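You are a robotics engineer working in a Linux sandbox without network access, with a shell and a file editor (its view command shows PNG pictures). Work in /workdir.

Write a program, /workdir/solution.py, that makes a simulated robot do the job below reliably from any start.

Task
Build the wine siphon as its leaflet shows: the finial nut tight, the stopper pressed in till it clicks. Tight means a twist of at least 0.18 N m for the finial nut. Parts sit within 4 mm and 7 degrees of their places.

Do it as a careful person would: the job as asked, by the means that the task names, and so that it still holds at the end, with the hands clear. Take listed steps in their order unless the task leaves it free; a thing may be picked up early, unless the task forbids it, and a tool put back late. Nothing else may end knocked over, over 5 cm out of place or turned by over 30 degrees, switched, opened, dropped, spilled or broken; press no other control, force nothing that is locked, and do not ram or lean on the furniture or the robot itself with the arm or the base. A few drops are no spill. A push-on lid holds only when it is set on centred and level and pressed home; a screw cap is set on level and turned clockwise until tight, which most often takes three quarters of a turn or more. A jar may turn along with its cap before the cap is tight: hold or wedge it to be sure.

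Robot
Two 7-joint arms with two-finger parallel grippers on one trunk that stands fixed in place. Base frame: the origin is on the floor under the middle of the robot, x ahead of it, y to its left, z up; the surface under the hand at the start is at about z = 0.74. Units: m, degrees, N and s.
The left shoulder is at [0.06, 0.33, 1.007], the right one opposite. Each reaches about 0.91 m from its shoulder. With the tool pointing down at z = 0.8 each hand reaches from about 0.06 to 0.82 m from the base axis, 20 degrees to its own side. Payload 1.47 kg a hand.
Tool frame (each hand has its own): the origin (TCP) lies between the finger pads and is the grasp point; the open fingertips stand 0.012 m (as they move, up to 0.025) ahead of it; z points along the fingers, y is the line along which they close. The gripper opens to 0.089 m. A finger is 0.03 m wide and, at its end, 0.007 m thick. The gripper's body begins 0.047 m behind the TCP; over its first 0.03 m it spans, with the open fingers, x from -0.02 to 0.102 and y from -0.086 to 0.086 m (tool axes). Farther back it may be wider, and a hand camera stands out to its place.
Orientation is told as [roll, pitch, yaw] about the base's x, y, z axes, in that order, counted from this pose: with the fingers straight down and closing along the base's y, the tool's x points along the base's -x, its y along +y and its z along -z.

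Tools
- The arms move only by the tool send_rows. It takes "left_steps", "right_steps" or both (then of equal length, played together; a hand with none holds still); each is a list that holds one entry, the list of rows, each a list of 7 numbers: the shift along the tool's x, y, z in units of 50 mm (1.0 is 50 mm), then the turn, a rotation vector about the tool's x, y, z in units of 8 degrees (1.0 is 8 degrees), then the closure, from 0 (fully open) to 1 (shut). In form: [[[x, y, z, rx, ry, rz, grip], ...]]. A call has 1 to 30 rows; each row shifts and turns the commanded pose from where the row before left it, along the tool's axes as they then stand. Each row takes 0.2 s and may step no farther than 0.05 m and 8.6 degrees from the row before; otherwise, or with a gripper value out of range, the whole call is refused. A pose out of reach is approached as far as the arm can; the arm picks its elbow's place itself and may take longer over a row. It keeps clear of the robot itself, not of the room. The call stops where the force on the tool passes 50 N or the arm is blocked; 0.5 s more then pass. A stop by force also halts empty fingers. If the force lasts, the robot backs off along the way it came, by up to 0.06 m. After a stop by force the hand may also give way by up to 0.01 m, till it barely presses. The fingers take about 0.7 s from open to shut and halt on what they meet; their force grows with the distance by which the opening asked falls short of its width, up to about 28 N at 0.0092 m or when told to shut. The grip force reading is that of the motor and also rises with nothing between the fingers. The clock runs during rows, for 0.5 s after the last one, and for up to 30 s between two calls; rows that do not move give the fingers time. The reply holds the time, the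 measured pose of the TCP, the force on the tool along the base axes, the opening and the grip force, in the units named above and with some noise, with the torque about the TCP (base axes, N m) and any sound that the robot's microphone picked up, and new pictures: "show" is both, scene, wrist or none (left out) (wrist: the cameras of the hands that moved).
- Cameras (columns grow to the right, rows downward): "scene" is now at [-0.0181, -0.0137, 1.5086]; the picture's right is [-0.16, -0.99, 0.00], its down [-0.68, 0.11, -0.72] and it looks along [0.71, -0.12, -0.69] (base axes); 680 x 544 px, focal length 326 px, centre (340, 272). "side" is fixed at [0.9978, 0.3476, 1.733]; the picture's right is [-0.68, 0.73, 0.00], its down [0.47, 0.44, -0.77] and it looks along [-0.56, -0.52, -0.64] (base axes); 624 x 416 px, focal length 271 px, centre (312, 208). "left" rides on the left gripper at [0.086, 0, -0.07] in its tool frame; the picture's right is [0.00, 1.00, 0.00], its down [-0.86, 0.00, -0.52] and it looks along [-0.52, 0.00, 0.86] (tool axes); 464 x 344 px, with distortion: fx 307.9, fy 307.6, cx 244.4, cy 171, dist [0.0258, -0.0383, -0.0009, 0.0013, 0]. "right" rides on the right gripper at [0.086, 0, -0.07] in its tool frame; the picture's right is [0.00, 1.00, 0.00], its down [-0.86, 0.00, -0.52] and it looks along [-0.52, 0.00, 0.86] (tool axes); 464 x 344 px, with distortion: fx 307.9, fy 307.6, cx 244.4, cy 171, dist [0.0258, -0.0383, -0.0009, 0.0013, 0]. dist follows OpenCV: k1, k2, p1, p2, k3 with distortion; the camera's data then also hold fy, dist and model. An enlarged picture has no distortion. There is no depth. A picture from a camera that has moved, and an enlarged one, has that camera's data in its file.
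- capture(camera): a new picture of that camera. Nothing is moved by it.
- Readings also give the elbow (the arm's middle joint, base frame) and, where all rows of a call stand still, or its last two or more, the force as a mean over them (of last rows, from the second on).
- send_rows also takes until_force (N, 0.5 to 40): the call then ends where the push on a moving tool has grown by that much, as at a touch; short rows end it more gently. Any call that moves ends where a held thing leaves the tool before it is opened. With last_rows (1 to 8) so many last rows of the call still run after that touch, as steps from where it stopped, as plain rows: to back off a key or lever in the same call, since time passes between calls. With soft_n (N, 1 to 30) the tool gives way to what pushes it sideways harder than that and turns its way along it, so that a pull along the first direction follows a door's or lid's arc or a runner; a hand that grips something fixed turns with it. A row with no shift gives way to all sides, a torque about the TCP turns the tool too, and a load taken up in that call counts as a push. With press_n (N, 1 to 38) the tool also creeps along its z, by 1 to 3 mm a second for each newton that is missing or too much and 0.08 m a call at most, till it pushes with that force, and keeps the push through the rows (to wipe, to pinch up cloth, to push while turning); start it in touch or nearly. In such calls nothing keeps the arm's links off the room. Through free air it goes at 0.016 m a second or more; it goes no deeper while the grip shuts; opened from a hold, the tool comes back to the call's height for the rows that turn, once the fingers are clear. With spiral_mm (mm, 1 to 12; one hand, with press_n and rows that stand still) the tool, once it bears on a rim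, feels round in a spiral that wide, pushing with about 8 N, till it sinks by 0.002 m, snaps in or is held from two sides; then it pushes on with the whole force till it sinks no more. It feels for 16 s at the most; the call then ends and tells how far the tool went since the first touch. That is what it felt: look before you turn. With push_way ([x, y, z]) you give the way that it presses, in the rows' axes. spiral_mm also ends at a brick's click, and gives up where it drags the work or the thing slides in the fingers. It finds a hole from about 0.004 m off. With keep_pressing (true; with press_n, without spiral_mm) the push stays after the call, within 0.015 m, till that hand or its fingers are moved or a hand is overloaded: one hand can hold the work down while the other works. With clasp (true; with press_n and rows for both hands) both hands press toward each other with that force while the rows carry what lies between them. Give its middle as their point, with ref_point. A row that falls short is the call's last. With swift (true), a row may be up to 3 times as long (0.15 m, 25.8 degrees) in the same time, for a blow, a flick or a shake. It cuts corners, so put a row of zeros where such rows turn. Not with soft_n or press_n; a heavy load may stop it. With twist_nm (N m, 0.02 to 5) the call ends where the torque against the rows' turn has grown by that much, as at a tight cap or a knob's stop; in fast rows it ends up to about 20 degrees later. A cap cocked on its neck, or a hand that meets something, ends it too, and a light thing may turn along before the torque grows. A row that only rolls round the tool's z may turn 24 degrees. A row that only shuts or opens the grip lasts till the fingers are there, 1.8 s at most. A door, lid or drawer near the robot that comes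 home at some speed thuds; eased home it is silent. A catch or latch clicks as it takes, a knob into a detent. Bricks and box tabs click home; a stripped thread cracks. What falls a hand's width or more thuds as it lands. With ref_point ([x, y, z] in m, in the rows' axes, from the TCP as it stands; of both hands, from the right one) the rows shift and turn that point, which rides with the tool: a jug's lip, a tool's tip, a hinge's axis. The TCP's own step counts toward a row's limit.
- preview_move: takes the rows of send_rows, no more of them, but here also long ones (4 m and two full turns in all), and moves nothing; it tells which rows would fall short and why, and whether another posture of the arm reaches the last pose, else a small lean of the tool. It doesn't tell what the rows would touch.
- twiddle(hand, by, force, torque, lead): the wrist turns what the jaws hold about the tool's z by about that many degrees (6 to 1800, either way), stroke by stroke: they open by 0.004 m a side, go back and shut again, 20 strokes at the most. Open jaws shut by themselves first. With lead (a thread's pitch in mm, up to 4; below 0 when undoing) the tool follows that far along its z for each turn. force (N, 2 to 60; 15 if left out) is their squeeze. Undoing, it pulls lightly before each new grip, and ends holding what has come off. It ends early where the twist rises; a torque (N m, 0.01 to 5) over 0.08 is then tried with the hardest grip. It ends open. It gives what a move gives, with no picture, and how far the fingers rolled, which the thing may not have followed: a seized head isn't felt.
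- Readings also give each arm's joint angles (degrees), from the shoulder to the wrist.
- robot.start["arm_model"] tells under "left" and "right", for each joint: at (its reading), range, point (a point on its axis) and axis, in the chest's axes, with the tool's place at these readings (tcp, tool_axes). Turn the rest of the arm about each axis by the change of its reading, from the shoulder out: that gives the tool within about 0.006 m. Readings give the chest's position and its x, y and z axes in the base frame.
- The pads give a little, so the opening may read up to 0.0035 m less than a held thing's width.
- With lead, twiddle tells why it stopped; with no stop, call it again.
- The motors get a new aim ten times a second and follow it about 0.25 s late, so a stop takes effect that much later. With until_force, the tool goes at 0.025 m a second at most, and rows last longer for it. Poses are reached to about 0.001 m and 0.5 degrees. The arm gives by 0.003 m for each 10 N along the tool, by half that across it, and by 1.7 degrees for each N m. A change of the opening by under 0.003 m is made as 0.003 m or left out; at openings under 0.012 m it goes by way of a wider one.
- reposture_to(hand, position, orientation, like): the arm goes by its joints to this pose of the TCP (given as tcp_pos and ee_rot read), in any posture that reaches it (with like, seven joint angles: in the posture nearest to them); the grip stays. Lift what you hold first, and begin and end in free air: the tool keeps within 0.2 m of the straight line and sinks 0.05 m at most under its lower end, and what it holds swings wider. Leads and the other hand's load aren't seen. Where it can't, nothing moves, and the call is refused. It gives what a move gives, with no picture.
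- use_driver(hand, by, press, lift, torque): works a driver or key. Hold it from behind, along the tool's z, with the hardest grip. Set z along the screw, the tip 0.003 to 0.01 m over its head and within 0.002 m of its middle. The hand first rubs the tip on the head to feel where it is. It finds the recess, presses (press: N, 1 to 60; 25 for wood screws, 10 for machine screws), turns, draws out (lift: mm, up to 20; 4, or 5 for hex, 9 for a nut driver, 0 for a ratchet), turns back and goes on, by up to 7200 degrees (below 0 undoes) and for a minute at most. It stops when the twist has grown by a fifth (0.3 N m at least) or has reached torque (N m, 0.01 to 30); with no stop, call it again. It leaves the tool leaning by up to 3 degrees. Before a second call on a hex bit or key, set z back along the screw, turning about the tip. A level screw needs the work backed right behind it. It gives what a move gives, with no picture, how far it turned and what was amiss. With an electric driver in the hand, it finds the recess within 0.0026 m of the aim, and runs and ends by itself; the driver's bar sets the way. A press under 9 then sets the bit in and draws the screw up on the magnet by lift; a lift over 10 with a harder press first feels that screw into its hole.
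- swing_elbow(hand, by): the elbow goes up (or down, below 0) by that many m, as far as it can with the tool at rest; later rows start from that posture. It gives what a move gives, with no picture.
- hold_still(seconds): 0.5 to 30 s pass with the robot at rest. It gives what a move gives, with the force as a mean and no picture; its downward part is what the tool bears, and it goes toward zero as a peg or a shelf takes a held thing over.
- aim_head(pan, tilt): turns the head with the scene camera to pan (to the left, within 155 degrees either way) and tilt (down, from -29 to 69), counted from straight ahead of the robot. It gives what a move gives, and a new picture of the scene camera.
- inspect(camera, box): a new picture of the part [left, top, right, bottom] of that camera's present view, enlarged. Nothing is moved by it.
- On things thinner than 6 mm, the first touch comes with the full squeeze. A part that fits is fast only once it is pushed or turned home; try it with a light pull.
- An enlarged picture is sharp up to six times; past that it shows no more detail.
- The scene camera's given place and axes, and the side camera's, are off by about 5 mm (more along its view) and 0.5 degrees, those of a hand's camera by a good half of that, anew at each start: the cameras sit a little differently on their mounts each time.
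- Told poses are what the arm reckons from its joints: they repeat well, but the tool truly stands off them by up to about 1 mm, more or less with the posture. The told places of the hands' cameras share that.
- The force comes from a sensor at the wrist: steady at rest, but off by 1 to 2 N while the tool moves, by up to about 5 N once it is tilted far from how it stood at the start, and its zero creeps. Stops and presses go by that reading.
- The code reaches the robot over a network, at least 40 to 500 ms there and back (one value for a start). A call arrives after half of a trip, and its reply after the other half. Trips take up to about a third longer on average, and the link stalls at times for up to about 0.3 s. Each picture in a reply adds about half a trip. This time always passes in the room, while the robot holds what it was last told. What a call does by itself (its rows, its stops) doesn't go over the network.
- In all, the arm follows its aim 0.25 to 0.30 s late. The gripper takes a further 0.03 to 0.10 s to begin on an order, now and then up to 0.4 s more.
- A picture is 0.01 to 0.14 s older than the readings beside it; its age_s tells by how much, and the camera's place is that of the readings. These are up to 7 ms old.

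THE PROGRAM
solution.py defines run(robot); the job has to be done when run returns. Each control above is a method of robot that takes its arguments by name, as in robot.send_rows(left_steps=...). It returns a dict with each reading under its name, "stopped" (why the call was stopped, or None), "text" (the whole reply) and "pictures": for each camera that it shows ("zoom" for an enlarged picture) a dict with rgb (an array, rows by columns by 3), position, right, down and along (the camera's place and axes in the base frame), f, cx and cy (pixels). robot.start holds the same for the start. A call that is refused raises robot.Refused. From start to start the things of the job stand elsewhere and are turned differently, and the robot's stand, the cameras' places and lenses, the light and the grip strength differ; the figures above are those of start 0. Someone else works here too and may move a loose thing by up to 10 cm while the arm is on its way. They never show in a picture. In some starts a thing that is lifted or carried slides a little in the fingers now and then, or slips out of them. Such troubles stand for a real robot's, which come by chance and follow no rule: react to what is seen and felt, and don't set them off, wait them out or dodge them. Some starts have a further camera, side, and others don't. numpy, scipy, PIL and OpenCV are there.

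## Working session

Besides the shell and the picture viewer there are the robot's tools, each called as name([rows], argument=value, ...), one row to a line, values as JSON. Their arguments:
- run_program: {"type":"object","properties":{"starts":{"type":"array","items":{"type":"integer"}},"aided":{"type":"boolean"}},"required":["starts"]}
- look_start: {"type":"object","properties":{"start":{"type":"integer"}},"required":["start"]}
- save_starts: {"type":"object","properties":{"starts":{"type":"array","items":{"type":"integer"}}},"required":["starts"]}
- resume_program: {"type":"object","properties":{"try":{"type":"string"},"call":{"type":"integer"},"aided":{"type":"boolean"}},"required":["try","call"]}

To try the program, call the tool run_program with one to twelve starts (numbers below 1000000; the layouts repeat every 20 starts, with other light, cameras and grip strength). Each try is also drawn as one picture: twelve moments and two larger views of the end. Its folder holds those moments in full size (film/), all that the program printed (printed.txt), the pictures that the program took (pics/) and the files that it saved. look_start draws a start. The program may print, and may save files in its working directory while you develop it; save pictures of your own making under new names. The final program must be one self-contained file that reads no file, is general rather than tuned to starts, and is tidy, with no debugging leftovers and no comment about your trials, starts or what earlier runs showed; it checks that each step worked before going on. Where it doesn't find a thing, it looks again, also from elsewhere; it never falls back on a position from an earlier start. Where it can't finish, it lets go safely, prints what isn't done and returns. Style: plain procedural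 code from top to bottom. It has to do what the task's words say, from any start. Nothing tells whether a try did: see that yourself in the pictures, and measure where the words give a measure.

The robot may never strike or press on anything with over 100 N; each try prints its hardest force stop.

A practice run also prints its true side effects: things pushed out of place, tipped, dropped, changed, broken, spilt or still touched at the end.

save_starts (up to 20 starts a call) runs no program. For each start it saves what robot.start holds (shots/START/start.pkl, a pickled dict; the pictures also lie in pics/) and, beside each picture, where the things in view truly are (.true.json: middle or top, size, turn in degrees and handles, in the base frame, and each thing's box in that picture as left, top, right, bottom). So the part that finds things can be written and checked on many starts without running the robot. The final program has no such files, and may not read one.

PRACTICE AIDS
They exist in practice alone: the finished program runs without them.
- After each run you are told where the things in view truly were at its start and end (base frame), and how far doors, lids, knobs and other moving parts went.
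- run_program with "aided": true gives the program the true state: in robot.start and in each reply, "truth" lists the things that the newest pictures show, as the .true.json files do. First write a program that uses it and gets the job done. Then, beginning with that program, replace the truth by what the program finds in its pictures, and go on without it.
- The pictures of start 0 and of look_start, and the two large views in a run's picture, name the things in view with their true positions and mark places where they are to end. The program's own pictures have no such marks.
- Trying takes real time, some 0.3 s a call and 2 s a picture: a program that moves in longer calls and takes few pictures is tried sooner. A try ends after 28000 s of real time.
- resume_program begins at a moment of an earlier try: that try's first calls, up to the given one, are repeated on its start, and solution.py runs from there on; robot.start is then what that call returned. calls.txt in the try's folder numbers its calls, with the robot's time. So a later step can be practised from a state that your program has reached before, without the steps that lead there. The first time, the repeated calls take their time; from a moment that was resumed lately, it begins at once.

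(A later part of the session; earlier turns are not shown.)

run_program(starts=[100,101,102,103,104,105,106,107,108,109,110,112], aided=true)

```text
start 100: the program ran to its end; ended at 495 s after 218 calls; force stops 0; side effects: none; picture: runs/020_start100/film.png
truly, at the start (base frame, m): copper drip dish middle [0.495, -0.07, 0.747], turned -24.0 degrees; stoneware tasting cup middle [0.498, 0.073, 0.764], turned 38.0 degrees; square iron post middle [0.633, 0.108, 0.813], turned -96.0 degrees; ring arm middle [0.644, -0.285, 0.746], turned 11.0 degrees; iron vine leaf middle [0.508, -0.331, 0.746], turned 18.0 degrees; cork ring middle [0.671, -0.467, 0.749], turned -94.0 degrees; siphon flask middle [0.65, 0.282, 0.823], turned 84.0 degrees; ice tube middle [0.642, 0.202, 0.786], turned 84.0 degrees; finial nut middle [0.503, -0.183, 0.753], turned -90.0 degrees; tube stopper middle [0.637, 0.156, 0.757], turned 84.0 degrees; siphon foot middle [0.63, -0.09, 0.768], turned -90.0 degrees
truly, at the end (base frame, m): copper drip dish middle [0.496, -0.069, 0.747], turned -23.0 degrees; stoneware tasting cup middle [0.594, -0.014, 0.78], turned 29.0 degrees; square iron post middle [0.627, 0.168, 0.787], turned -179.0 degrees; ring arm middle [0.645, -0.285, 0.746], turned 2.0 degrees; iron vine leaf middle [0.503, -0.333, 0.746], turned 16.0 degrees; cork ring middle [0.693, -0.464, 0.749], turned -93.0 degrees; siphon flask middle [0.65, 0.282, 0.823], turned 85.0 degrees; ice tube middle [0.558, 0.022, 0.753], turned 84.0 degrees; finial nut middle [0.503, -0.188, 0.754], turned 0.0 degrees; tube stopper middle [0.637, 0.156, 0.757], turned 84.0 degrees
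Not done: dish, cup, post, arm, leaf, nut, cork, flask, tube, stopper.

start 101: the program ran to its end; ended at 513 s after 240 calls; force stops 0; side effects: ws stopper on the floor; picture: runs/020_start101/film.png
truly, at the start (base frame, m): copper drip dish middle [0.387, 0.002, 0.747], turned 103.0 degrees; stoneware tasting cup middle [0.384, 0.266, 0.764], turned -7.0 degrees; square iron post middle [0.555, 0.157, 0.813], turned -88.0 degrees; ring arm middle [0.578, -0.22, 0.746], turned -100.0 degrees; iron vine leaf middle [0.422, -0.166, 0.746], turned -92.0 degrees; cork ring middle [0.436, -0.497, 0.749], turned 156.0 degrees; siphon flask middle [0.55, 0.332, 0.823], turned 92.0 degrees; ice tube middle [0.552, 0.252, 0.786], turned 92.0 degrees; finial nut middle [0.629, -0.352, 0.753], turned 172.0 degrees; tube stopper middle [0.554, 0.205, 0.757], turned 92.0 degrees; parts holder middle [0.553, 0.249, 0.768], turned -88.0 degrees; siphon foot middle [0.53, 0.01, 0.768], turned -90.0 degrees; tap leaflet middle [0.711, 0.23, 0.873], turned 90.0 degrees; siphon leaflet middle [0.781, -0.24, 0.873], turned -88.0 degrees; basket pin middle [0.585, -0.52, 0.769], turned 90.0 degrees
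truly, at the end (base frame, m): copper drip dish middle [0.38, 0.006, 0.747], turned 104.0 degrees; stoneware tasting cup middle [0.385, 0.265, 0.764], turned -1.0 degrees; square iron post middle [0.557, 0.09, 0.776], turned 92.0 degrees; ring arm middle [0.576, -0.223, 0.746], turned -103.0 degrees; iron vine leaf middle [0.419, -0.165, 0.746], turned -93.0 degrees; cork ring middle [0.436, -0.497, 0.749], turned 148.0 degrees; siphon flask middle [0.549, 0.333, 0.823], turned 97.0 degrees; ice tube middle [0.551, 0.263, 0.815], turned 98.0 degrees; finial nut middle [0.643, -0.354, 0.754], turned 131.0 degrees; tube stopper middle [1.345, -0.387, 0.013], turned -128.0 degrees; basket pin middle [0.585, -0.52, 0.769], turned 90.0 degrees; parts holder middle [0.552, 0.25, 0.768], turned -88.0 degrees; basket pin middle [0.585, -0.57, 0.769], turned 90.0 degrees; pin block middle [0.585, -0.545, 0.751], turned 90.0 degrees
Not done: dish, cup, post, arm, leaf, nut, cork, flask, tube, stopper.

start 102: the program ran to its end; ended at 519 s after 239 calls; force stops 0; side effects: ws tube was dropped, not set down; ws leaf was dropped, not set down; ws post was dropped, not set down; picture: runs/020_start102/film.png
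truly, at the start (base frame, m): copper drip dish middle [0.354, 0.126, 0.747], turned 99.0 degrees; stoneware tasting cup middle [0.424, 0.245, 0.764], turned 48.0 degrees; square iron post middle [0.51, 0.129, 0.813], turned -95.0 degrees; ring arm middle [0.403, -0.231, 0.746], turned 96.0 degrees; iron vine leaf middle [0.389, -0.059, 0.746], turned 163.0 degrees; cork ring middle [0.454, -0.498, 0.749], turned 151.0 degrees; siphon flask middle [0.524, 0.303, 0.823], turned 85.0 degrees; ice tube middle [0.517, 0.223, 0.786], turned 85.0 degrees; finial nut middle [0.508, -0.378, 0.753], turned -90.0 degrees; tube stopper middle [0.514, 0.176, 0.757], turned 85.0 degrees; parts holder middle [0.517, 0.221, 0.768], turned -95.0 degrees; siphon foot middle [0.53, -0.09, 0.768], turned -90.0 degrees; tap leaflet middle [0.711, 0.13, 0.873], turned 90.0 degrees; siphon leaflet middle [0.707, -0.348, 0.873], turned -88.0 degrees
truly, at the end (base frame, m): copper drip dish middle [0.35, 0.12, 0.747], turned 107.0 degrees; stoneware tasting cup middle [0.407, 0.182, 0.761], turned -158.0 degrees; square iron post middle [0.521, 0.057, 0.747], turned -128.0 degrees; ring arm middle [0.51, -0.123, 0.782], turned -127.0 degrees; iron vine leaf middle [0.477, -0.132, 0.762], turned -128.0 degrees; cork ring middle [0.455, -0.491, 0.749], turned 155.0 degrees; siphon flask middle [0.524, 0.304, 0.823], turned 72.0 degrees; ice tube middle [0.538, 0.024, 0.76], turned -88.0 degrees; finial nut middle [0.469, -0.351, 0.754], turned 94.0 degrees; tube stopper middle [0.586, 0.191, 0.752], turned -105.0 degrees; parts holder middle [0.517, 0.221, 0.768], turned -95.0 degrees; basket pin middle [0.585, -0.62, 0.769], turned 90.0 degrees; siphon leaflet middle [0.707, -0.348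, 0.873], turned -88.0 degrees
Not done: dish, cup, post, arm, leaf, nut, cork, flask, tube, stopper.

start 103: the program ran to its end; ended at 484 s after 206 calls; force stops 0; side effects: none; picture: runs/020_start103/film.png
truly, at the start (base frame, m): copper drip dish middle [0.381, 0.071, 0.747], turned 30.0 degrees; stoneware tasting cup middle [0.402, -0.162, 0.764], turned 94.0 degrees; square iron post middle [0.519, 0.073, 0.813], turned -84.0 degrees; ring arm middle [0.548, -0.387, 0.746], turned -73.0 degrees; iron vine leaf middle [0.543, -0.555, 0.746], turned 26.0 degrees; cork ring middle [0.407, -0.534, 0.749], turned -161.0 degrees; siphon flask middle [0.501, 0.247, 0.823], turned 96.0 degrees; ice tube middle [0.509, 0.167, 0.786], turned 96.0 degrees; finial nut middle [0.421, -0.268, 0.753], turned -107.0 degrees; tube stopper middle [0.514, 0.12, 0.757], turned 96.0 degrees; parts holder middle [0.509, 0.165, 0.768], turned -84.0 degrees; tap leaflet middle [0.711, 0.08, 0.873], turned 90.0 degrees; siphon foot middle [0.53, -0.14, 0.768], turned -90.0 degrees
truly, at the end (base frame, m): copper drip dish middle [0.366, 0.07, 0.747], turned 33.0 degrees; stoneware tasting cup middle [0.404, -0.161, 0.764], turned 92.0 degrees; square iron post middle [0.38, 0.081, 0.761], turned -34.0 degrees; ring arm middle [0.555, -0.386, 0.746], turned -73.0 degrees; iron vine leaf middle [0.507, -0.26, 0.768], turned -57.0 degrees; cork ring middle [0.403, -0.536, 0.749], turned -157.0 degrees; siphon flask middle [0.499, 0.246, 0.823], turned 98.0 degrees; ice tube middle [0.509, 0.167, 0.786], turned 106.0 degrees; finial nut middle [0.421, -0.272, 0.754], turned 164.0 degrees; tube stopper middle [0.514, 0.12, 0.757], turned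 96.0 degrees; parts holder middle [0.509, 0.164, 0.768], turned -84.0 degrees
Not done: dish, cup, post, arm, leaf, nut, cork, flask, tube, stopper.

start 104: the program ran to its end; ended at 546 s after 246 calls; force stops 0; side effects: none; picture: runs/020_start104/film.png
truly, at the start (base frame, m): copper drip dish middle [0.415, 0.24, 0.747], turned -102.0 degrees; stoneware tasting cup middle [0.458, 0.054, 0.764], turned -5.0 degrees; square iron post middle [0.54, 0.121, 0.813], turned -90.0 degrees; ring arm middle [0.59, -0.491, 0.746], turned -57.0 degrees; iron vine leaf middle [0.365, -0.385, 0.746], turned 93.0 degrees; cork ring middle [0.496, -0.28, 0.749], turned -49.0 degrees; siphon flask middle [0.541, 0.296, 0.823], turned 90.0 degrees; ice tube middle [0.54, 0.216, 0.786], turned 90.0 degrees; finial nut middle [0.488, -0.411, 0.753], turned -80.0 degrees; tube stopper middle [0.54, 0.169, 0.757], turned 90.0 degrees; parts holder middle [0.54, 0.213, 0.768], turned -90.0 degrees; siphon foot middle [0.53, -0.09, 0.768], turned -90.0 degrees; tap leaflet middle [0.711, 0.13, 0.873], turned 90.0 degrees; siphon leaflet middle [0.796, -0.33, 0.873], turned -90.0 degrees; basket pin middle [0.585, -0.62, 0.769], turned 90.0 degrees
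truly, at the end (base frame, m): copper drip dish middle [0.417, 0.245, 0.747], turned -98.0 degrees; stoneware tasting cup middle [0.499, 0.04, 0.761], turned -85.0 degrees; square iron post middle [0.531, -0.038, 0.824], turned -92.0 degrees; ring arm middle [0.596, -0.488, 0.746], turned -55.0 degrees; iron vine leaf middle [0.371, -0.397, 0.746], turned 91.0 degrees; cork ring middle [0.501, -0.28, 0.749], turned -49.0 degrees; siphon flask middle [0.482, 0.191, 0.778], turned 144.0 degrees; ice tube middle [0.641, 0.283, 0.754], turned -76.0 degrees; finial nut middle [0.485, -0.408, 0.754], turned -174.0 degrees; tube stopper middle [0.349, 0.292, 0.753], turned 127.0 degrees; parts holder middle [0.541, 0.213, 0.768], turned -90.0 degrees; basket pin middle [0.585, -0.62, 0.769], turned 90.0 degrees
Not done: dish, cup, post, arm, leaf, nut, cork, flask, tube, stopper.

start 105: the program ran to its end; ended at 527 s after 219 calls; force stops 0; side effects: none; picture: runs/020_start105/film.png
truly, at the start (base frame, m): copper drip dish middle [0.537, 0.154, 0.747], turned -25.0 degrees; stoneware tasting cup middle [0.534, 0.268, 0.764], turned 179.0 degrees; square iron post middle [0.698, 0.052, 0.813], turned -89.0 degrees; ring arm middle [0.615, -0.289, 0.746], turned -84.0 degrees; iron vine leaf middle [0.571, 0.061, 0.746], turned 166.0 degrees; cork ring middle [0.582, -0.523, 0.749], turned 50.0 degrees; siphon flask middle [0.695, 0.227, 0.823], turned 91.0 degrees; ice tube middle [0.696, 0.147, 0.786], turned 91.0 degrees; finial nut middle [0.548, -0.398, 0.753], turned -71.0 degrees; tube stopper middle [0.697, 0.1, 0.757], turned 91.0 degrees; parts holder middle [0.696, 0.144, 0.768], turned -89.0 degrees; siphon foot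 middle [0.68, -0.09, 0.768], turned -90.0 degrees
truly, at the end (base frame, m): copper drip dish middle [0.564, 0.119, 0.747], turned -27.0 degrees; stoneware tasting cup middle [0.549, 0.311, 0.761], turned 162.0 degrees; square iron post middle [0.685, 0.042, 0.801], turned 8.0 degrees; ring arm middle [0.617, -0.255, 0.746], turned -85.0 degrees; iron vine leaf middle [0.571, 0.062, 0.746], turned 178.0 degrees; cork ring middle [0.574, -0.525, 0.749], turned 48.0 degrees; siphon flask middle [0.681, 0.007, 0.833], turned 48.0 degrees; ice tube middle [0.696, 0.149, 0.786], turned 70.0 degrees; finial nut middle [0.544, -0.396, 0.754], turned -159.0 degrees; tube stopper middle [0.697, 0.101, 0.757], turned 91.0 degrees
Not done: dish, cup, post, arm, leaf, nut, cork, flask, tube, stopper.

start 106: the program ran to its end; ended at 406 s after 209 calls; force stops 0; side effects: none; picture: runs/020_start106/film.png
truly, at the start (base frame, m): copper drip dish middle [0.564, -0.093, 0.747], turned 139.0 degrees; stoneware tasting cup middle [0.546, 0.088, 0.764], turned -152.0 degrees; square iron post middle [0.665, 0.106, 0.813], turned -98.0 degrees; ring arm middle [0.71, -0.474, 0.746], turned -24.0 degrees; iron vine leaf middle [0.587, -0.281, 0.746], turned 91.0 degrees; cork ring middle [0.741, -0.278, 0.749], turned -59.0 degrees; siphon flask middle [0.688, 0.279, 0.823], turned 82.0 degrees; ice tube middle [0.678, 0.2, 0.786], turned 82.0 degrees; finial nut middle [0.645, -0.379, 0.753], turned 23.0 degrees; tube stopper middle [0.672, 0.154, 0.757], turned 82.0 degrees; siphon foot middle [0.68, -0.09, 0.768], turned -90.0 degrees
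truly, at the end (base frame, m): copper drip dish middle [0.655, -0.054, 0.768], turned 135.0 degrees; stoneware tasting cup middle [0.535, 0.147, 0.761], turned -169.0 degrees; square iron post middle [0.656, 0.034, 0.774], turned 82.0 degrees; ring arm middle [0.716, -0.481, 0.746], turned -23.0 degrees; iron vine leaf middle [0.584, -0.289, 0.746], turned 89.0 degrees; cork ring middle [0.75, -0.281, 0.749], turned -57.0 degrees; siphon flask middle [0.688, 0.28, 0.823], turned 91.0 degrees; ice tube middle [0.679, 0.201, 0.786], turned 95.0 degrees; finial nut middle [0.64, -0.366, 0.754], turned 113.0 degrees; tube stopper middle [0.672, 0.154, 0.757], turned 82.0 degrees
Not done: dish, cup, post, arm, leaf, nut, cork, flask, tube, stopper.

start 107: the program ran to its end; ended at 432 s after 222 calls; force stops 0; side effects: none; picture: runs/020_start107/film.png
truly, at the start (base frame, m): copper drip dish middle [0.364, 0.183, 0.747], turned 178.0 degrees; stoneware tasting cup middle [0.373, 0.431, 0.764], turned -46.0 degrees; square iron post middle [0.488, 0.257, 0.813], turned -85.0 degrees; ring arm middle [0.478, -0.161, 0.746], turned -114.0 degrees; iron vine leaf middle [0.368, -0.336, 0.746], turned 34.0 degrees; cork ring middle [0.336, -0.033, 0.749], turned -18.0 degrees; siphon flask middle [0.472, 0.431, 0.823], turned 95.0 degrees; ice tube middle [0.479, 0.351, 0.786], turned 95.0 degrees; finial nut middle [0.369, -0.219, 0.753], turned 63.0 degrees; tube stopper middle [0.484, 0.304, 0.757], turned 95.0 degrees; parts holder middle [0.479, 0.349, 0.768], turned -85.0 degrees; tap leaflet middle [0.661, 0.28, 0.873], turned 90.0 degrees; siphon foot middle [0.48, 0.06, 0.768], turned -90.0 degrees; siphon leaflet middle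 [0.681, -0.188, 0.873], turned -89.0 degrees
truly, at the end (base frame, m): copper drip dish middle [0.446, 0.126, 0.765], turned 177.0 degrees; stoneware tasting cup middle [0.352, 0.389, 0.761], turned -27.0 degrees; square iron post middle [0.53, 0.184, 0.749], turned 49.0 degrees; ring arm middle [0.477, -0.166, 0.746], turned -110.0 degrees; iron vine leaf middle [0.383, -0.403, 0.746], turned 32.0 degrees; cork ring middle [0.337, -0.029, 0.749], turned -21.0 degrees; siphon flask middle [0.472, 0.432, 0.823], turned 99.0 degrees; ice tube middle [0.469, 0.189, 0.76], turned -171.0 degrees; finial nut middle [0.366, -0.216, 0.754], turned 160.0 degrees; tube stopper middle [0.524, 0.308, 0.756], turned 101.0 degrees; parts holder middle [0.479, 0.349, 0.768], turned -85.0 degrees; basket pin middle [0.535, -0.47, 0.769], turned 90.0 degrees; basket pin middle [0.535, -0.52, 0.769], turned 90.0 degrees; pin block middle [0.535, -0.495, 0.751], turned 90.0 degrees; spindle wing nut middle [0.535, -0.62, 0.752], turned 90.0 degrees; tap leaflet middle [0.662, 0.28, 0.873], turned 90.0 degrees
Not done: dish, cup, post, arm, leaf, nut, cork, flask, tube, stopper.

start 108: the program ran to its end; ended at 384 s after 195 calls; force stops 0; side effects: none; picture: runs/020_start108/film.png
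truly, at the start (base frame, m): copper drip dish middle [0.475, 0.184, 0.747], turned 78.0 degrees; stoneware tasting cup middle [0.461, 0.001, 0.764], turned -71.0 degrees; square iron post middle [0.596, 0.074, 0.813], turned -93.0 degrees; ring arm middle [0.549, -0.323, 0.746], turned -70.0 degrees; iron vine leaf middle [0.452, -0.559, 0.746], turned 106.0 degrees; cork ring middle [0.428, -0.43, 0.749], turned -114.0 degrees; siphon flask middle [0.605, 0.249, 0.823], turned 87.0 degrees; ice tube middle [0.601, 0.169, 0.786], turned 87.0 degrees; finial nut middle [0.427, -0.293, 0.753], turned -79.0 degrees; tube stopper middle [0.599, 0.122, 0.757], turned 87.0 degrees; siphon leaflet middle [0.799, -0.347, 0.873], turned -92.0 degrees; parts holder middle [0.601, 0.166, 0.768], turned -93.0 degrees; siphon foot middle [0.58, -0.09, 0.768], turned -90.0 degrees; tap leaflet middle [0.761, 0.13, 0.873], turned 90.0 degrees; basket pin middle [0.635, -0.62, 0.769], turned 90.0 degrees; pin block middle [0.635, -0.645, 0.751], turned 90.0 degrees
truly, at the end (base frame, m): copper drip dish middle [0.554, 0.023, 0.757], turned 78.0 degrees; stoneware tasting cup middle [0.199, -0.042, 0.066], turned 56.0 degrees; square iron post middle [0.597, 0.074, 0.813], turned -96.0 degrees; ring arm middle [0.553, -0.324, 0.746], turned -70.0 degrees; iron vine leaf middle [0.453, -0.564, 0.746], turned 105.0 degrees; cork ring middle [0.482, -0.32, 0.749], turned -103.0 degrees; siphon flask middle [0.608, 0.249, 0.823], turned 77.0 degrees; ice tube middle [0.602, 0.169, 0.786], turned 84.0 degrees; finial nut middle [0.427, -0.293, 0.753], turned -79.0 degrees; tube stopper middle [0.599, 0.123, 0.757], turned 86.0 degrees
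Not done: dish, cup, post, arm, leaf, nut, cork, flask, tube, stopper.

start 109: the program ran to its end; ended at 449 s after 233 calls; force stops 0; side effects: none; picture: runs/020_start109/film.png
truly, at the start (base frame, m): copper drip dish middle [0.521, 0.071, 0.747], turned 114.0 degrees; stoneware tasting cup middle [0.495, -0.028, 0.764], turned -160.0 degrees; square iron post middle [0.618, 0.18, 0.813], turned -68.0 degrees; ring arm middle [0.614, -0.317, 0.746], turned -82.0 degrees; iron vine leaf middle [0.493, -0.118, 0.746], turned 39.0 degrees; cork ring middle [0.495, -0.417, 0.749], turned -141.0 degrees; siphon flask middle [0.554, 0.343, 0.823], turned 112.0 degrees; ice tube middle [0.583, 0.268, 0.786], turned 112.0 degrees; finial nut middle [0.635, -0.196, 0.753], turned -15.0 degrees; tube stopper middle [0.601, 0.225, 0.757], turned 112.0 degrees; parts holder middle [0.584, 0.266, 0.768], turned -68.0 degrees; siphon foot middle [0.63, -0.04, 0.768], turned -90.0 degrees; tap leaflet middle [0.811, 0.18, 0.873], turned 90.0 degrees; siphon leaflet middle [0.819, -0.295, 0.873], turned -96.0 degrees
truly, at the end (base frame, m): copper drip dish middle [0.52, 0.073, 0.747], turned 116.0 degrees; stoneware tasting cup middle [0.543, 0.019, 0.761], turned -122.0 degrees; square iron post middle [0.621, 0.004, 0.824], turned -82.0 degrees; ring arm middle [0.621, -0.314, 0.746], turned -80.0 degrees; iron vine leaf middle [0.483, -0.111, 0.746], turned 42.0 degrees; cork ring middle [0.615, -0.045, 0.767], turned -111.0 degrees; siphon flask middle [0.553, 0.344, 0.823], turned 118.0 degrees; ice tube middle [0.583, 0.269, 0.786], turned 119.0 degrees; finial nut middle [0.641, -0.219, 0.754], turned -107.0 degrees; tube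 stopper middle [0.471, 0.174, 0.752], turned 16.0 degrees; parts holder middle [0.584, 0.266, 0.768], turned -68.0 degrees
Not done: dish, cup, post, arm, leaf, nut, cork, flask, tube, stopper.

start 110: the program ran to its end; ended at 493 s after 218 calls; force stops 0; side effects: none; picture: runs/020_start110/film.png
truly, at the start (base frame, m): copper drip dish middle [0.366, -0.031, 0.747], turned 85.0 degrees; stoneware tasting cup middle [0.378, 0.297, 0.764], turned 28.0 degrees; square iron post middle [0.464, 0.073, 0.813], turned -96.0 degrees; ring arm middle [0.437, -0.318, 0.746], turned 36.0 degrees; iron vine leaf middle [0.35, -0.158, 0.746], turned -102.0 degrees; cork ring middle [0.435, -0.472, 0.749], turned 77.0 degrees; siphon flask middle [0.483, 0.247, 0.823], turned 84.0 degrees; ice tube middle [0.474, 0.168, 0.786], turned 84.0 degrees; finial nut middle [0.512, -0.47, 0.753], turned -151.0 degrees; tube stopper middle [0.469, 0.121, 0.757], turned 84.0 degrees; tap leaflet middle [0.661, 0.13, 0.873], turned 90.0 degrees; parts holder middle [0.474, 0.165, 0.768], turned -96.0 degrees; siphon foot middle [0.48, -0.09, 0.768], turned -90.0 degrees; siphon leaflet middle [0.679, -0.341, 0.873], turned -89.0 degrees; basket pin middle [0.535, -0.62, 0.769], turned 90.0 degrees
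truly, at the end (base frame, m): copper drip dish middle [0.363, -0.032, 0.747], turned 88.0 degrees; stoneware tasting cup middle [0.376, 0.357, 0.761], turned 4.0 degrees; square iron post middle [0.489, -0.001, 0.763], turned 63.0 degrees; ring arm middle [0.452, -0.324, 0.746], turned 21.0 degrees; iron vine leaf middle [0.357, -0.158, 0.746], turned -100.0 degrees; cork ring middle [0.435, -0.482, 0.749], turned 70.0 degrees; siphon flask middle [0.515, 0.1, 0.778], turned 112.0 degrees; ice tube middle [0.601, 0.137, 0.756], turned -97.0 degrees; finial nut middle [0.496, -0.452, 0.754], turned 121.0 degrees; tube stopper middle [0.46, 0.123, 0.757], turned 25.0 degrees; basket pin middle [0.535, -0.62, 0.769], turned 90.0 degrees; parts holder middle [0.467, 0.167, 0.768], turned -99.0 degrees; siphon leaflet middle [0.679, -0.341, 0.873], turned -89.0 degrees; basket pin middle [0.535, -0.67, 0.769], turned 90.0 degrees; pin block middle [0.535, -0.645, 0.751], turned 90.0 degrees
Not done: dish, cup, post, arm, leaf, nut, cork, flask, tube, stopper.

start 112: the program ran to its end; ended at 415 s after 205 calls; force stops 0; side effects: ws cup broken; picture: runs/020_start112/film.png
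truly, at the start (base frame, m): copper drip dish middle [0.472, 0.171, 0.747], turned 105.0 degrees; stoneware tasting cup middle [0.438, 0.386, 0.764], turned 104.0 degrees; square iron post middle [0.612, 0.176, 0.813], turned -85.0 degrees; ring arm middle [0.536, -0.323, 0.746], turned 117.0 degrees; iron vine leaf middle [0.506, -0.155, 0.746], turned 126.0 degrees; cork ring middle [0.532, -0.457, 0.749], turned -159.0 degrees; siphon flask middle [0.598, 0.35, 0.823], turned 95.0 degrees; ice tube middle [0.604, 0.271, 0.786], turned 95.0 degrees; finial nut middle [0.426, -0.316, 0.753], turned -158.0 degrees; tube stopper middle [0.608, 0.224, 0.757], turned 95.0 degrees; parts holder middle [0.604, 0.268, 0.768], turned -85.0 degrees; siphon foot middle [0.58, 0.01, 0.768], turned -90.0 degrees; tap leaflet middle [0.761, 0.23, 0.873], turned 90.0 degrees; siphon leaflet middle [0.768, -0.24, 0.873], turned -90.0 degrees
truly, at the end (base frame, m): copper drip dish middle [0.451, 0.191, 0.747], turned 95.0 degrees; stoneware tasting cup middle [-11.096, -1.434, -59.988], turned -17.0 degrees; square iron post middle [0.58, -0.042, 0.803], turned -90.0 degrees; ring arm middle [0.533, -0.321, 0.746], turned 120.0 degrees; iron vine leaf middle [0.532, -0.129, 0.746], turned 136.0 degrees; cork ring middle [0.533, -0.455, 0.749], turned -164.0 degrees; siphon flask middle [0.497, 0.153, 0.779], turned 135.0 degrees; ice tube middle [0.603, 0.298, 0.798], turned 76.0 degrees; finial nut middle [0.425, -0.322, 0.754], turned -66.0 degrees; tube stopper middle [0.612, 0.223, 0.757], turned 94.0 degrees; basket pin middle [0.635, -0.52, 0.769], turned 90.0 degrees; parts holder middle [0.607, 0.268, 0.768], turned -84.0 degrees; basket pin middle [0.635,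 -0.57, 0.769], turned 90.0 degrees
Not done: dish, cup, post, arm, leaf, nut, cork, flask, tube, stopper.
```

```bash
cd /workdir; ls; ls dev dev/src dev/keep; wc -l dev/src/*.py; ls runs | tail -30
```

```text
dev
pics
runs
shots
solution.py
start0
dev:
build.py
cal004.pkl
collect.py
common.py
gather.py
hooks.py
inject.py
keep
lg.py
lib0.py
lib1.py
m_finger.py
m_foot.py
m_foot2.py
m_more.py
m_parts.py
meas.py
mkworld.py
mont.py
pm.py
rect.py
src
st.py
t_bias.py
t_cal.py
t_cal2.py
t_col.py
t_det.py
t_fall.py
t_fit.py
t_plan.py
t_seg.py
top.py
tr.py
vs.py

dev/keep:
src_016
src_018
src_019

dev/src:
00_head.py
10_shapes.py
20_vision.py
25_find.py
30_motion.py
40_plan.py
50_steps.py
   67 dev/src/00_head.py
  137 dev/src/10_shapes.py
  176 dev/src/20_vision.py
  342 dev/src/25_find.py
  110 dev/src/30_motion.py
  164 dev/src/40_plan.py
  591 dev/src/50_steps.py
 1587 total
018_start59
018_start60
018_start65
018_start66
018_start69
018_start70
019_start61
019_start62
019_start63
019_start64
019_start67
019_start68
019_start71
019_start73
019_start74
019_start78
019_start79
019_start89
020_start100
020_start101
020_start102
020_start103
020_start104
020_start105
020_start106
020_start107
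020_start108
020_start109
020_start110
020_start112
```

```bash
cd /workdir/dev/src; cat 00_head.py 10_shapes.py
```

```text
"""Builds the wine siphon, part by part in the order of its leaflet.

The hand cameras find each part by the outline of its shape. A part is looked at again just
before it is taken, measured in the fingers together with its seat, lowered by feel, and
looked at once more after it is let go.
"""
import itertools
import math

import cv2
import numpy as np
from numpy.lib.stride_tricks import sliding_window_view
from scipy import fft
from scipy.spatial.transform import Rotation


class Trouble(Exception):
    """A step has not worked."""


TABLE = 0.74
SIDE = {'left': 1, 'right': -1}
STATE = {}      # the robot, its newest reply, the table's tint and what else stands on it
ARMS = {}       # for each hand: its commanded pose, its grip, its camera's offset and what it holds
PLACES = {}     # for each thing that stands somewhere: its pose as last seen
RIDERS = {'foot': [], 'holder': []}     # the parts that are built, and those that wait in the holder
RANDOM = np.random.default_rng(1)


# ---------------------------------------------------------------- poses

def turn(x=0.0, y=0.0, z=0.0):
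    """The rotation by a rotation vector given in degrees."""
    return Rotation.from_rotvec([x, y, z], degrees=True).as_matrix()


def pose(place=(0, 0, 0), axes=np.eye(3)):
    matrix = np.eye(4)
    matrix[:3, :3], matrix[:3, 3] = axes, place
    return matrix


def carry(where, points):
    return np.asarray(points) @ where[:3, :3].T + where[:3, 3]


def heading(vector):
    return math.degrees(math.atan2(vector[1], vector[0]))


def angle_between(a, b):
    return math.degrees(math.atan2(np.linalg.norm(np.cross(a, b)), np.dot(a, b)))


def wrap(angle, period=360):
    return (angle + period / 2) % period - period / 2


def tool_pose(stance):
    """A stance is x, y, z, yaw and pitch; with pitch above 0 the camera's side is the low one."""
    return pose(stance[:3], turn(z=stance[3]) @ turn(y=-stance[4]) @ np.diag([-1.0, 1.0, -1.0]))


def raised(stance, by):
    return np.asarray(stance) + [0, 0, by, 0, 0]


# ---------------------------------------------------------------- shapes (given in mm, kept in m)

def loft(rings):
    """A mesh through equally long rings: its edges (two ends, two face normals) and its triangles."""
    here = np.array(rings, float) / 1000
    onward = np.roll(here, -1, axis=1)
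    normals = np.cross(onward[1:] - here[:-1], here[1:] - onward[:-1])
    normals /= np.linalg.norm(normals, axis=2, keepdims=True) + 1e-18
    edges = [np.stack([here[:-1], here[1:], normals, np.roll(normals, 1, axis=1)], axis=2),
             np.stack([here[1:-1], onward[1:-1], normals[:-1], normals[1:]], axis=2)]
    if np.allclose(here[0], here[-1]):
        edges.append(np.stack([here[0], onward[0], normals[-1], normals[0]], axis=1))
    faces = [np.stack([here[:-1], onward[:-1], onward[1:]], axis=2),
             np.stack([here[:-1], onward[1:], here[1:]], axis=2)]
    return np.concatenate([e.reshape(-1, 4, 3) for e in edges]), np.concatenate(faces).reshape(-1, 3, 3)


def ring(outline, z):
    return np.column_stack([outline, np.full(len(outline), z)])


def rectangle(a, b):
    return np.array([[a, b], [-a, b], [-a, -b], [a, -b]], float)


def solid(outline, profile, at=(0, 0)):
    """The outline, scaled and raised by each pair of the profile."""
    return loft([ring(outline * scale + at, z) for scale, z in profile])


def slab(outline, bottom, top, at=(0, 0)):
    return solid(outline, [(0, bottom), (1, bottom), (1, top), (0, top)], at)


def sleeve(outline, outer, inner, bottom, top, at=(0, 0)):
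    return solid(outline, [(outer, bottom), (outer, top), (inner, top), (inner, bottom), (outer, bottom)], at)


def joined(*meshes):
    return np.concatenate([m[0] for m in meshes]), np.concatenate([m[1] for m in meshes])


def placed(mesh, where):
    edges = np.concatenate([carry(where, mesh[0][:, :2]), mesh[0][:, 2:] @ where[:3, :3].T], axis=1)
    return edges, carry(where, mesh[1])


SQUARE = rectangle(1, 1)
ROUND = 1.003 * np.array([[math.cos(a), math.sin(a)] for a in np.arange(32) * math.pi / 16])
BLADE = np.array([(50.9, 11.7), (40.8, 12.9), (37.9, 26.7), (26, 18.8), (16.2, 23.7)])
PLATE = [ring(rectangle(55 - inset, 95 - inset), z)
         for inset, z in ((2.7, 0), (0.3, 2.5), (0.3, 13.5), (0.6, 14.7), (1.5, 15.6), (2.7, 16))]
SHAPES = {
    'foot': joined(loft([PLATE[0] * [0, 0, 1], *PLATE, PLATE[-1] * [0, 0, 1]]),
                   sleeve(ROUND, 33.6, 30.3, 16, 19, (0, 40)), sleeve(SQUARE, 12.8, 7.35, 16, 56, (0, -50))),
    'holder': joined(slab(rectangle(35, 117), 0, 5), slab(15 * SQUARE, 5, 40, (0, -92.3)),
                     slab(15.3 * SQUARE, 5, 14, (0, -44.3)), slab(18 * SQUARE, 5, 40, (0, 2.5)),
                     slab(28 * SQUARE, 5, 55.6, (0, 82.3))),
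    'dish': solid(ROUND, [(0, 0), (29, 0), (29, 14), (25.8, 14), (25.8, 4), (0, 4)]),
    'cup': solid(ROUND, [(0, 0), (19, 0), (23, 47.6), (20, 47.6), (16, 4), (0, 4)]),
    'post': joined(solid(SQUARE, [(0, 0), (5, 0), (7, 2), (7, 101), (5, 101), (5, 120.5), (3, 124), (0, 124)]),
                   solid(ROUND, [(0, 124), (3, 124), (3, 133.5), (2, 135), (0, 135)])),
    'arm': joined(sleeve(SQUARE, 11.9, 5.5, 0, 12), slab(rectangle(22.8, 6), 0, 12, (34.7, 0)),
                  sleeve(ROUND, 33, 26, 0, 12, (90, 0))),
    'leaf': joined(sleeve(SQUARE, 11.9, 5.7, 0, 12),
                   slab(np.array([(61.7, 0), *BLADE, (10.5, 0), *BLADE[::-1] * [1, -1]]) - [30, 0], 0, 2.8, (30, 0))),
    'nut': solid(ROUND, [(0, 0), (9, 0), (9, 11.2), (13.2, 14.1), (13.2, 25.3), (3, 35.2), (0, 35.2)]),
    'cork': solid(ROUND, [(24.5, 0), (24.5, 8), (30, 8), (30, 18), (21, 18), (21, 0), (24.5, 0)]),
    'flask': solid(ROUND, [(0, 0), (4.5, 0), (7, 12), (20, 35), (20, 49.5), (27.5, 50), (34, 60), (38.3, 70),
                           (39.8, 80), (38.3, 90), (35, 100), (27.5, 110), (19.5, 120), (15.5, 127), (15.5, 154),
                           (12.4, 154), (12.4, 127), (0, 127)]),
    'tube': solid(ROUND, [(0, 0), (6.5, 0), (10.4, 5), (10.4, 70), (16, 70), (16, 82), (8.35, 82), (8.35, 60),
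                          (0, 60)]),
    'stopper': solid(ROUND, [(0, 0), (6.5, 0), (7.9, 1.5), (7.9, 9), (13, 9), (13, 22.3), (12.6, 23.7),
                             (11.7, 24.6), (10.3, 25), (0, 25)]),
}
IN_HOLDER = {'post': pose([0, -0.0923, 0.005]), 'stopper': pose([0, -0.0443, 0.005]),
             'tube': pose([0, 0.0025, 0.005]), 'flask': pose([0, 0.0823, 0.0057])}


def lying(middle, height):
    """The pose of a part on its side, with that point of its axis at that height (mm)."""
    return pose([-middle / 1000, 0, height / 1000], turn(y=90))


RESTS = {'nut': [lying(19.7, 13.1), pose()]}
TOPPLING = ('post', 'flask', 'tube')
PERIODS = {'foot': 360, 'holder': 360, 'arm': 360, 'leaf': 360, 'post': 90}
TINTS = {'dish': (0.08, -0.09, 0.2), 'nut': (0.07, -0.23, 0.1), 'leaf': (-0.15, -0.11, 0.1),
         'cup': (-0.03, 0, 0.08), 'cork': (-0.01, -0.03, 0.08)}

# In the leaflet's order: what a part goes into, where it enters, how deep it goes, how far above that it may
# come to rest in the fingers (all in mm) and the push that it may take (N). The arm's weight leans the post a little.
SEATS = {'dish': ('foot', (0, 40, 19), 3, 1.4, 3), 'cup': ('dish', (0, 0, 14), 10, 2.8, 3),
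         'post': ('foot', (0, -50, 56), 40, 3.5, 10), 'arm': ('foot', (0, -49.7, 151), 34, 3.5, 10),
         'leaf': ('foot', (0, -48.7, 151), 22, 5.6, 8), 'nut': ('foot', (0, -48.6, 151), 3.5, 2.2, 3),
         'cork': ('arm', (90, 0, 12), 8, 2.5, 3), 'flask': ('cork', (0, 0, 18), 50, 3.5, 6),
         'tube': ('flask', (0, 0, 154), 70, 3.5, 6), 'stopper': ('tube', (0, 0, 82), 7.3, 2.5, 6)}
SEAT_YAWS = {'arm': 90, 'leaf': -90}
DROOPS = {'arm': pose([0, 0, 0.001], turn(y=4.2)), 'leaf': pose([0, 0, 0.004], turn(y=13))}    # until the nut is tight
MAY_LEAN = {'dish': 2.4, 'arm': 9, 'leaf': 20}
PLAY = {'cork': 0.0012, 'flask': 0.0007, 'tube': 0.0015, 'stopper': 0.0015}
THREAD = 0.0062

# Where the pads take a part (x, z), how low they may come, its width there and the opening around it (mm).
GRIPS = {'dish': (0, 9.5, 5, 58, 76), 'cup': (0, 42, 28, 45, 66), 'post': (0, 92, 60, 14, 34),
         'arm': (35, 7, 2, 12, 32), 'leaf': (0, 8.5, 4.5, 24, 44), 'nut': (0, 19.7, 2.5, 27, 46),
         'cork': (0, 14, 10, 60, 78), 'flask': (0, 144, 132, 31, 52), 'tube': (0, 77, 71.5, 32, 48),
         'stopper': (0, 18, 11.5, 26, 40)}

WIDEST = 0.0888
POSTURE = [25, -45, -25, 134, -16, 86, -130]
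LOOKOUTS = [[(0.33, 0.33, 0.28), (0.33, 0.1, 0.28), (0.5, 0.1, 0.32), (0.5, 0.33, 0.32)],
            [(0.42, 0.48, 0.32), (0.42, 0.21, 0.32), (0.58, 0.21, 0.34), (0.56, 0.46, 0.34)]]
SEEN = 0.35     # the share of a thing's edges that has to show for it to count as seen


def finger_reach(gap):
    """How far the fingertips stand ahead of the TCP at this opening."""
    return float(np.interp(gap, [0, 0.013, 0.026, 0.044, 0.062, 0.076, WIDEST],
                           [0.0245, 0.0255, 0.0255, 0.024, 0.0211, 0.0176, 0.0127]))


def finger_mesh(gap, whole=True):
    """Both fingers in the tool's frame: pad, plate and rib, and if whole the knuckle too."""
    tip, inside = finger_reach(gap) * 1000, gap * 500
    layers = [(15.3, 1.4, 41, 2.1, 0, 2.4), (15.9, 0, 41, 2.7, 2.4, 6.9), (7.5, 10.5, 53, 1, 6.9, 14)]
    pieces = []
    for half, front, back, bevel, near, far in layers + whole * [(13, 38, 66, 1, 2, 30)]:
        outline = np.array([(half, tip - back), (half, tip - front - bevel), (half - bevel, tip - front),
                            (bevel - half, tip - front), (-half, tip - front - bevel), (-half, tip - back)])
        middle = outline.mean(axis=0)
        pieces += [slab(outline - middle, inside + near, inside + far, middle),
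                   slab(outline - middle, -inside - far, -inside - near, middle)]
    return placed(joined(*pieces), pose(axes=turn(x=90)))
```

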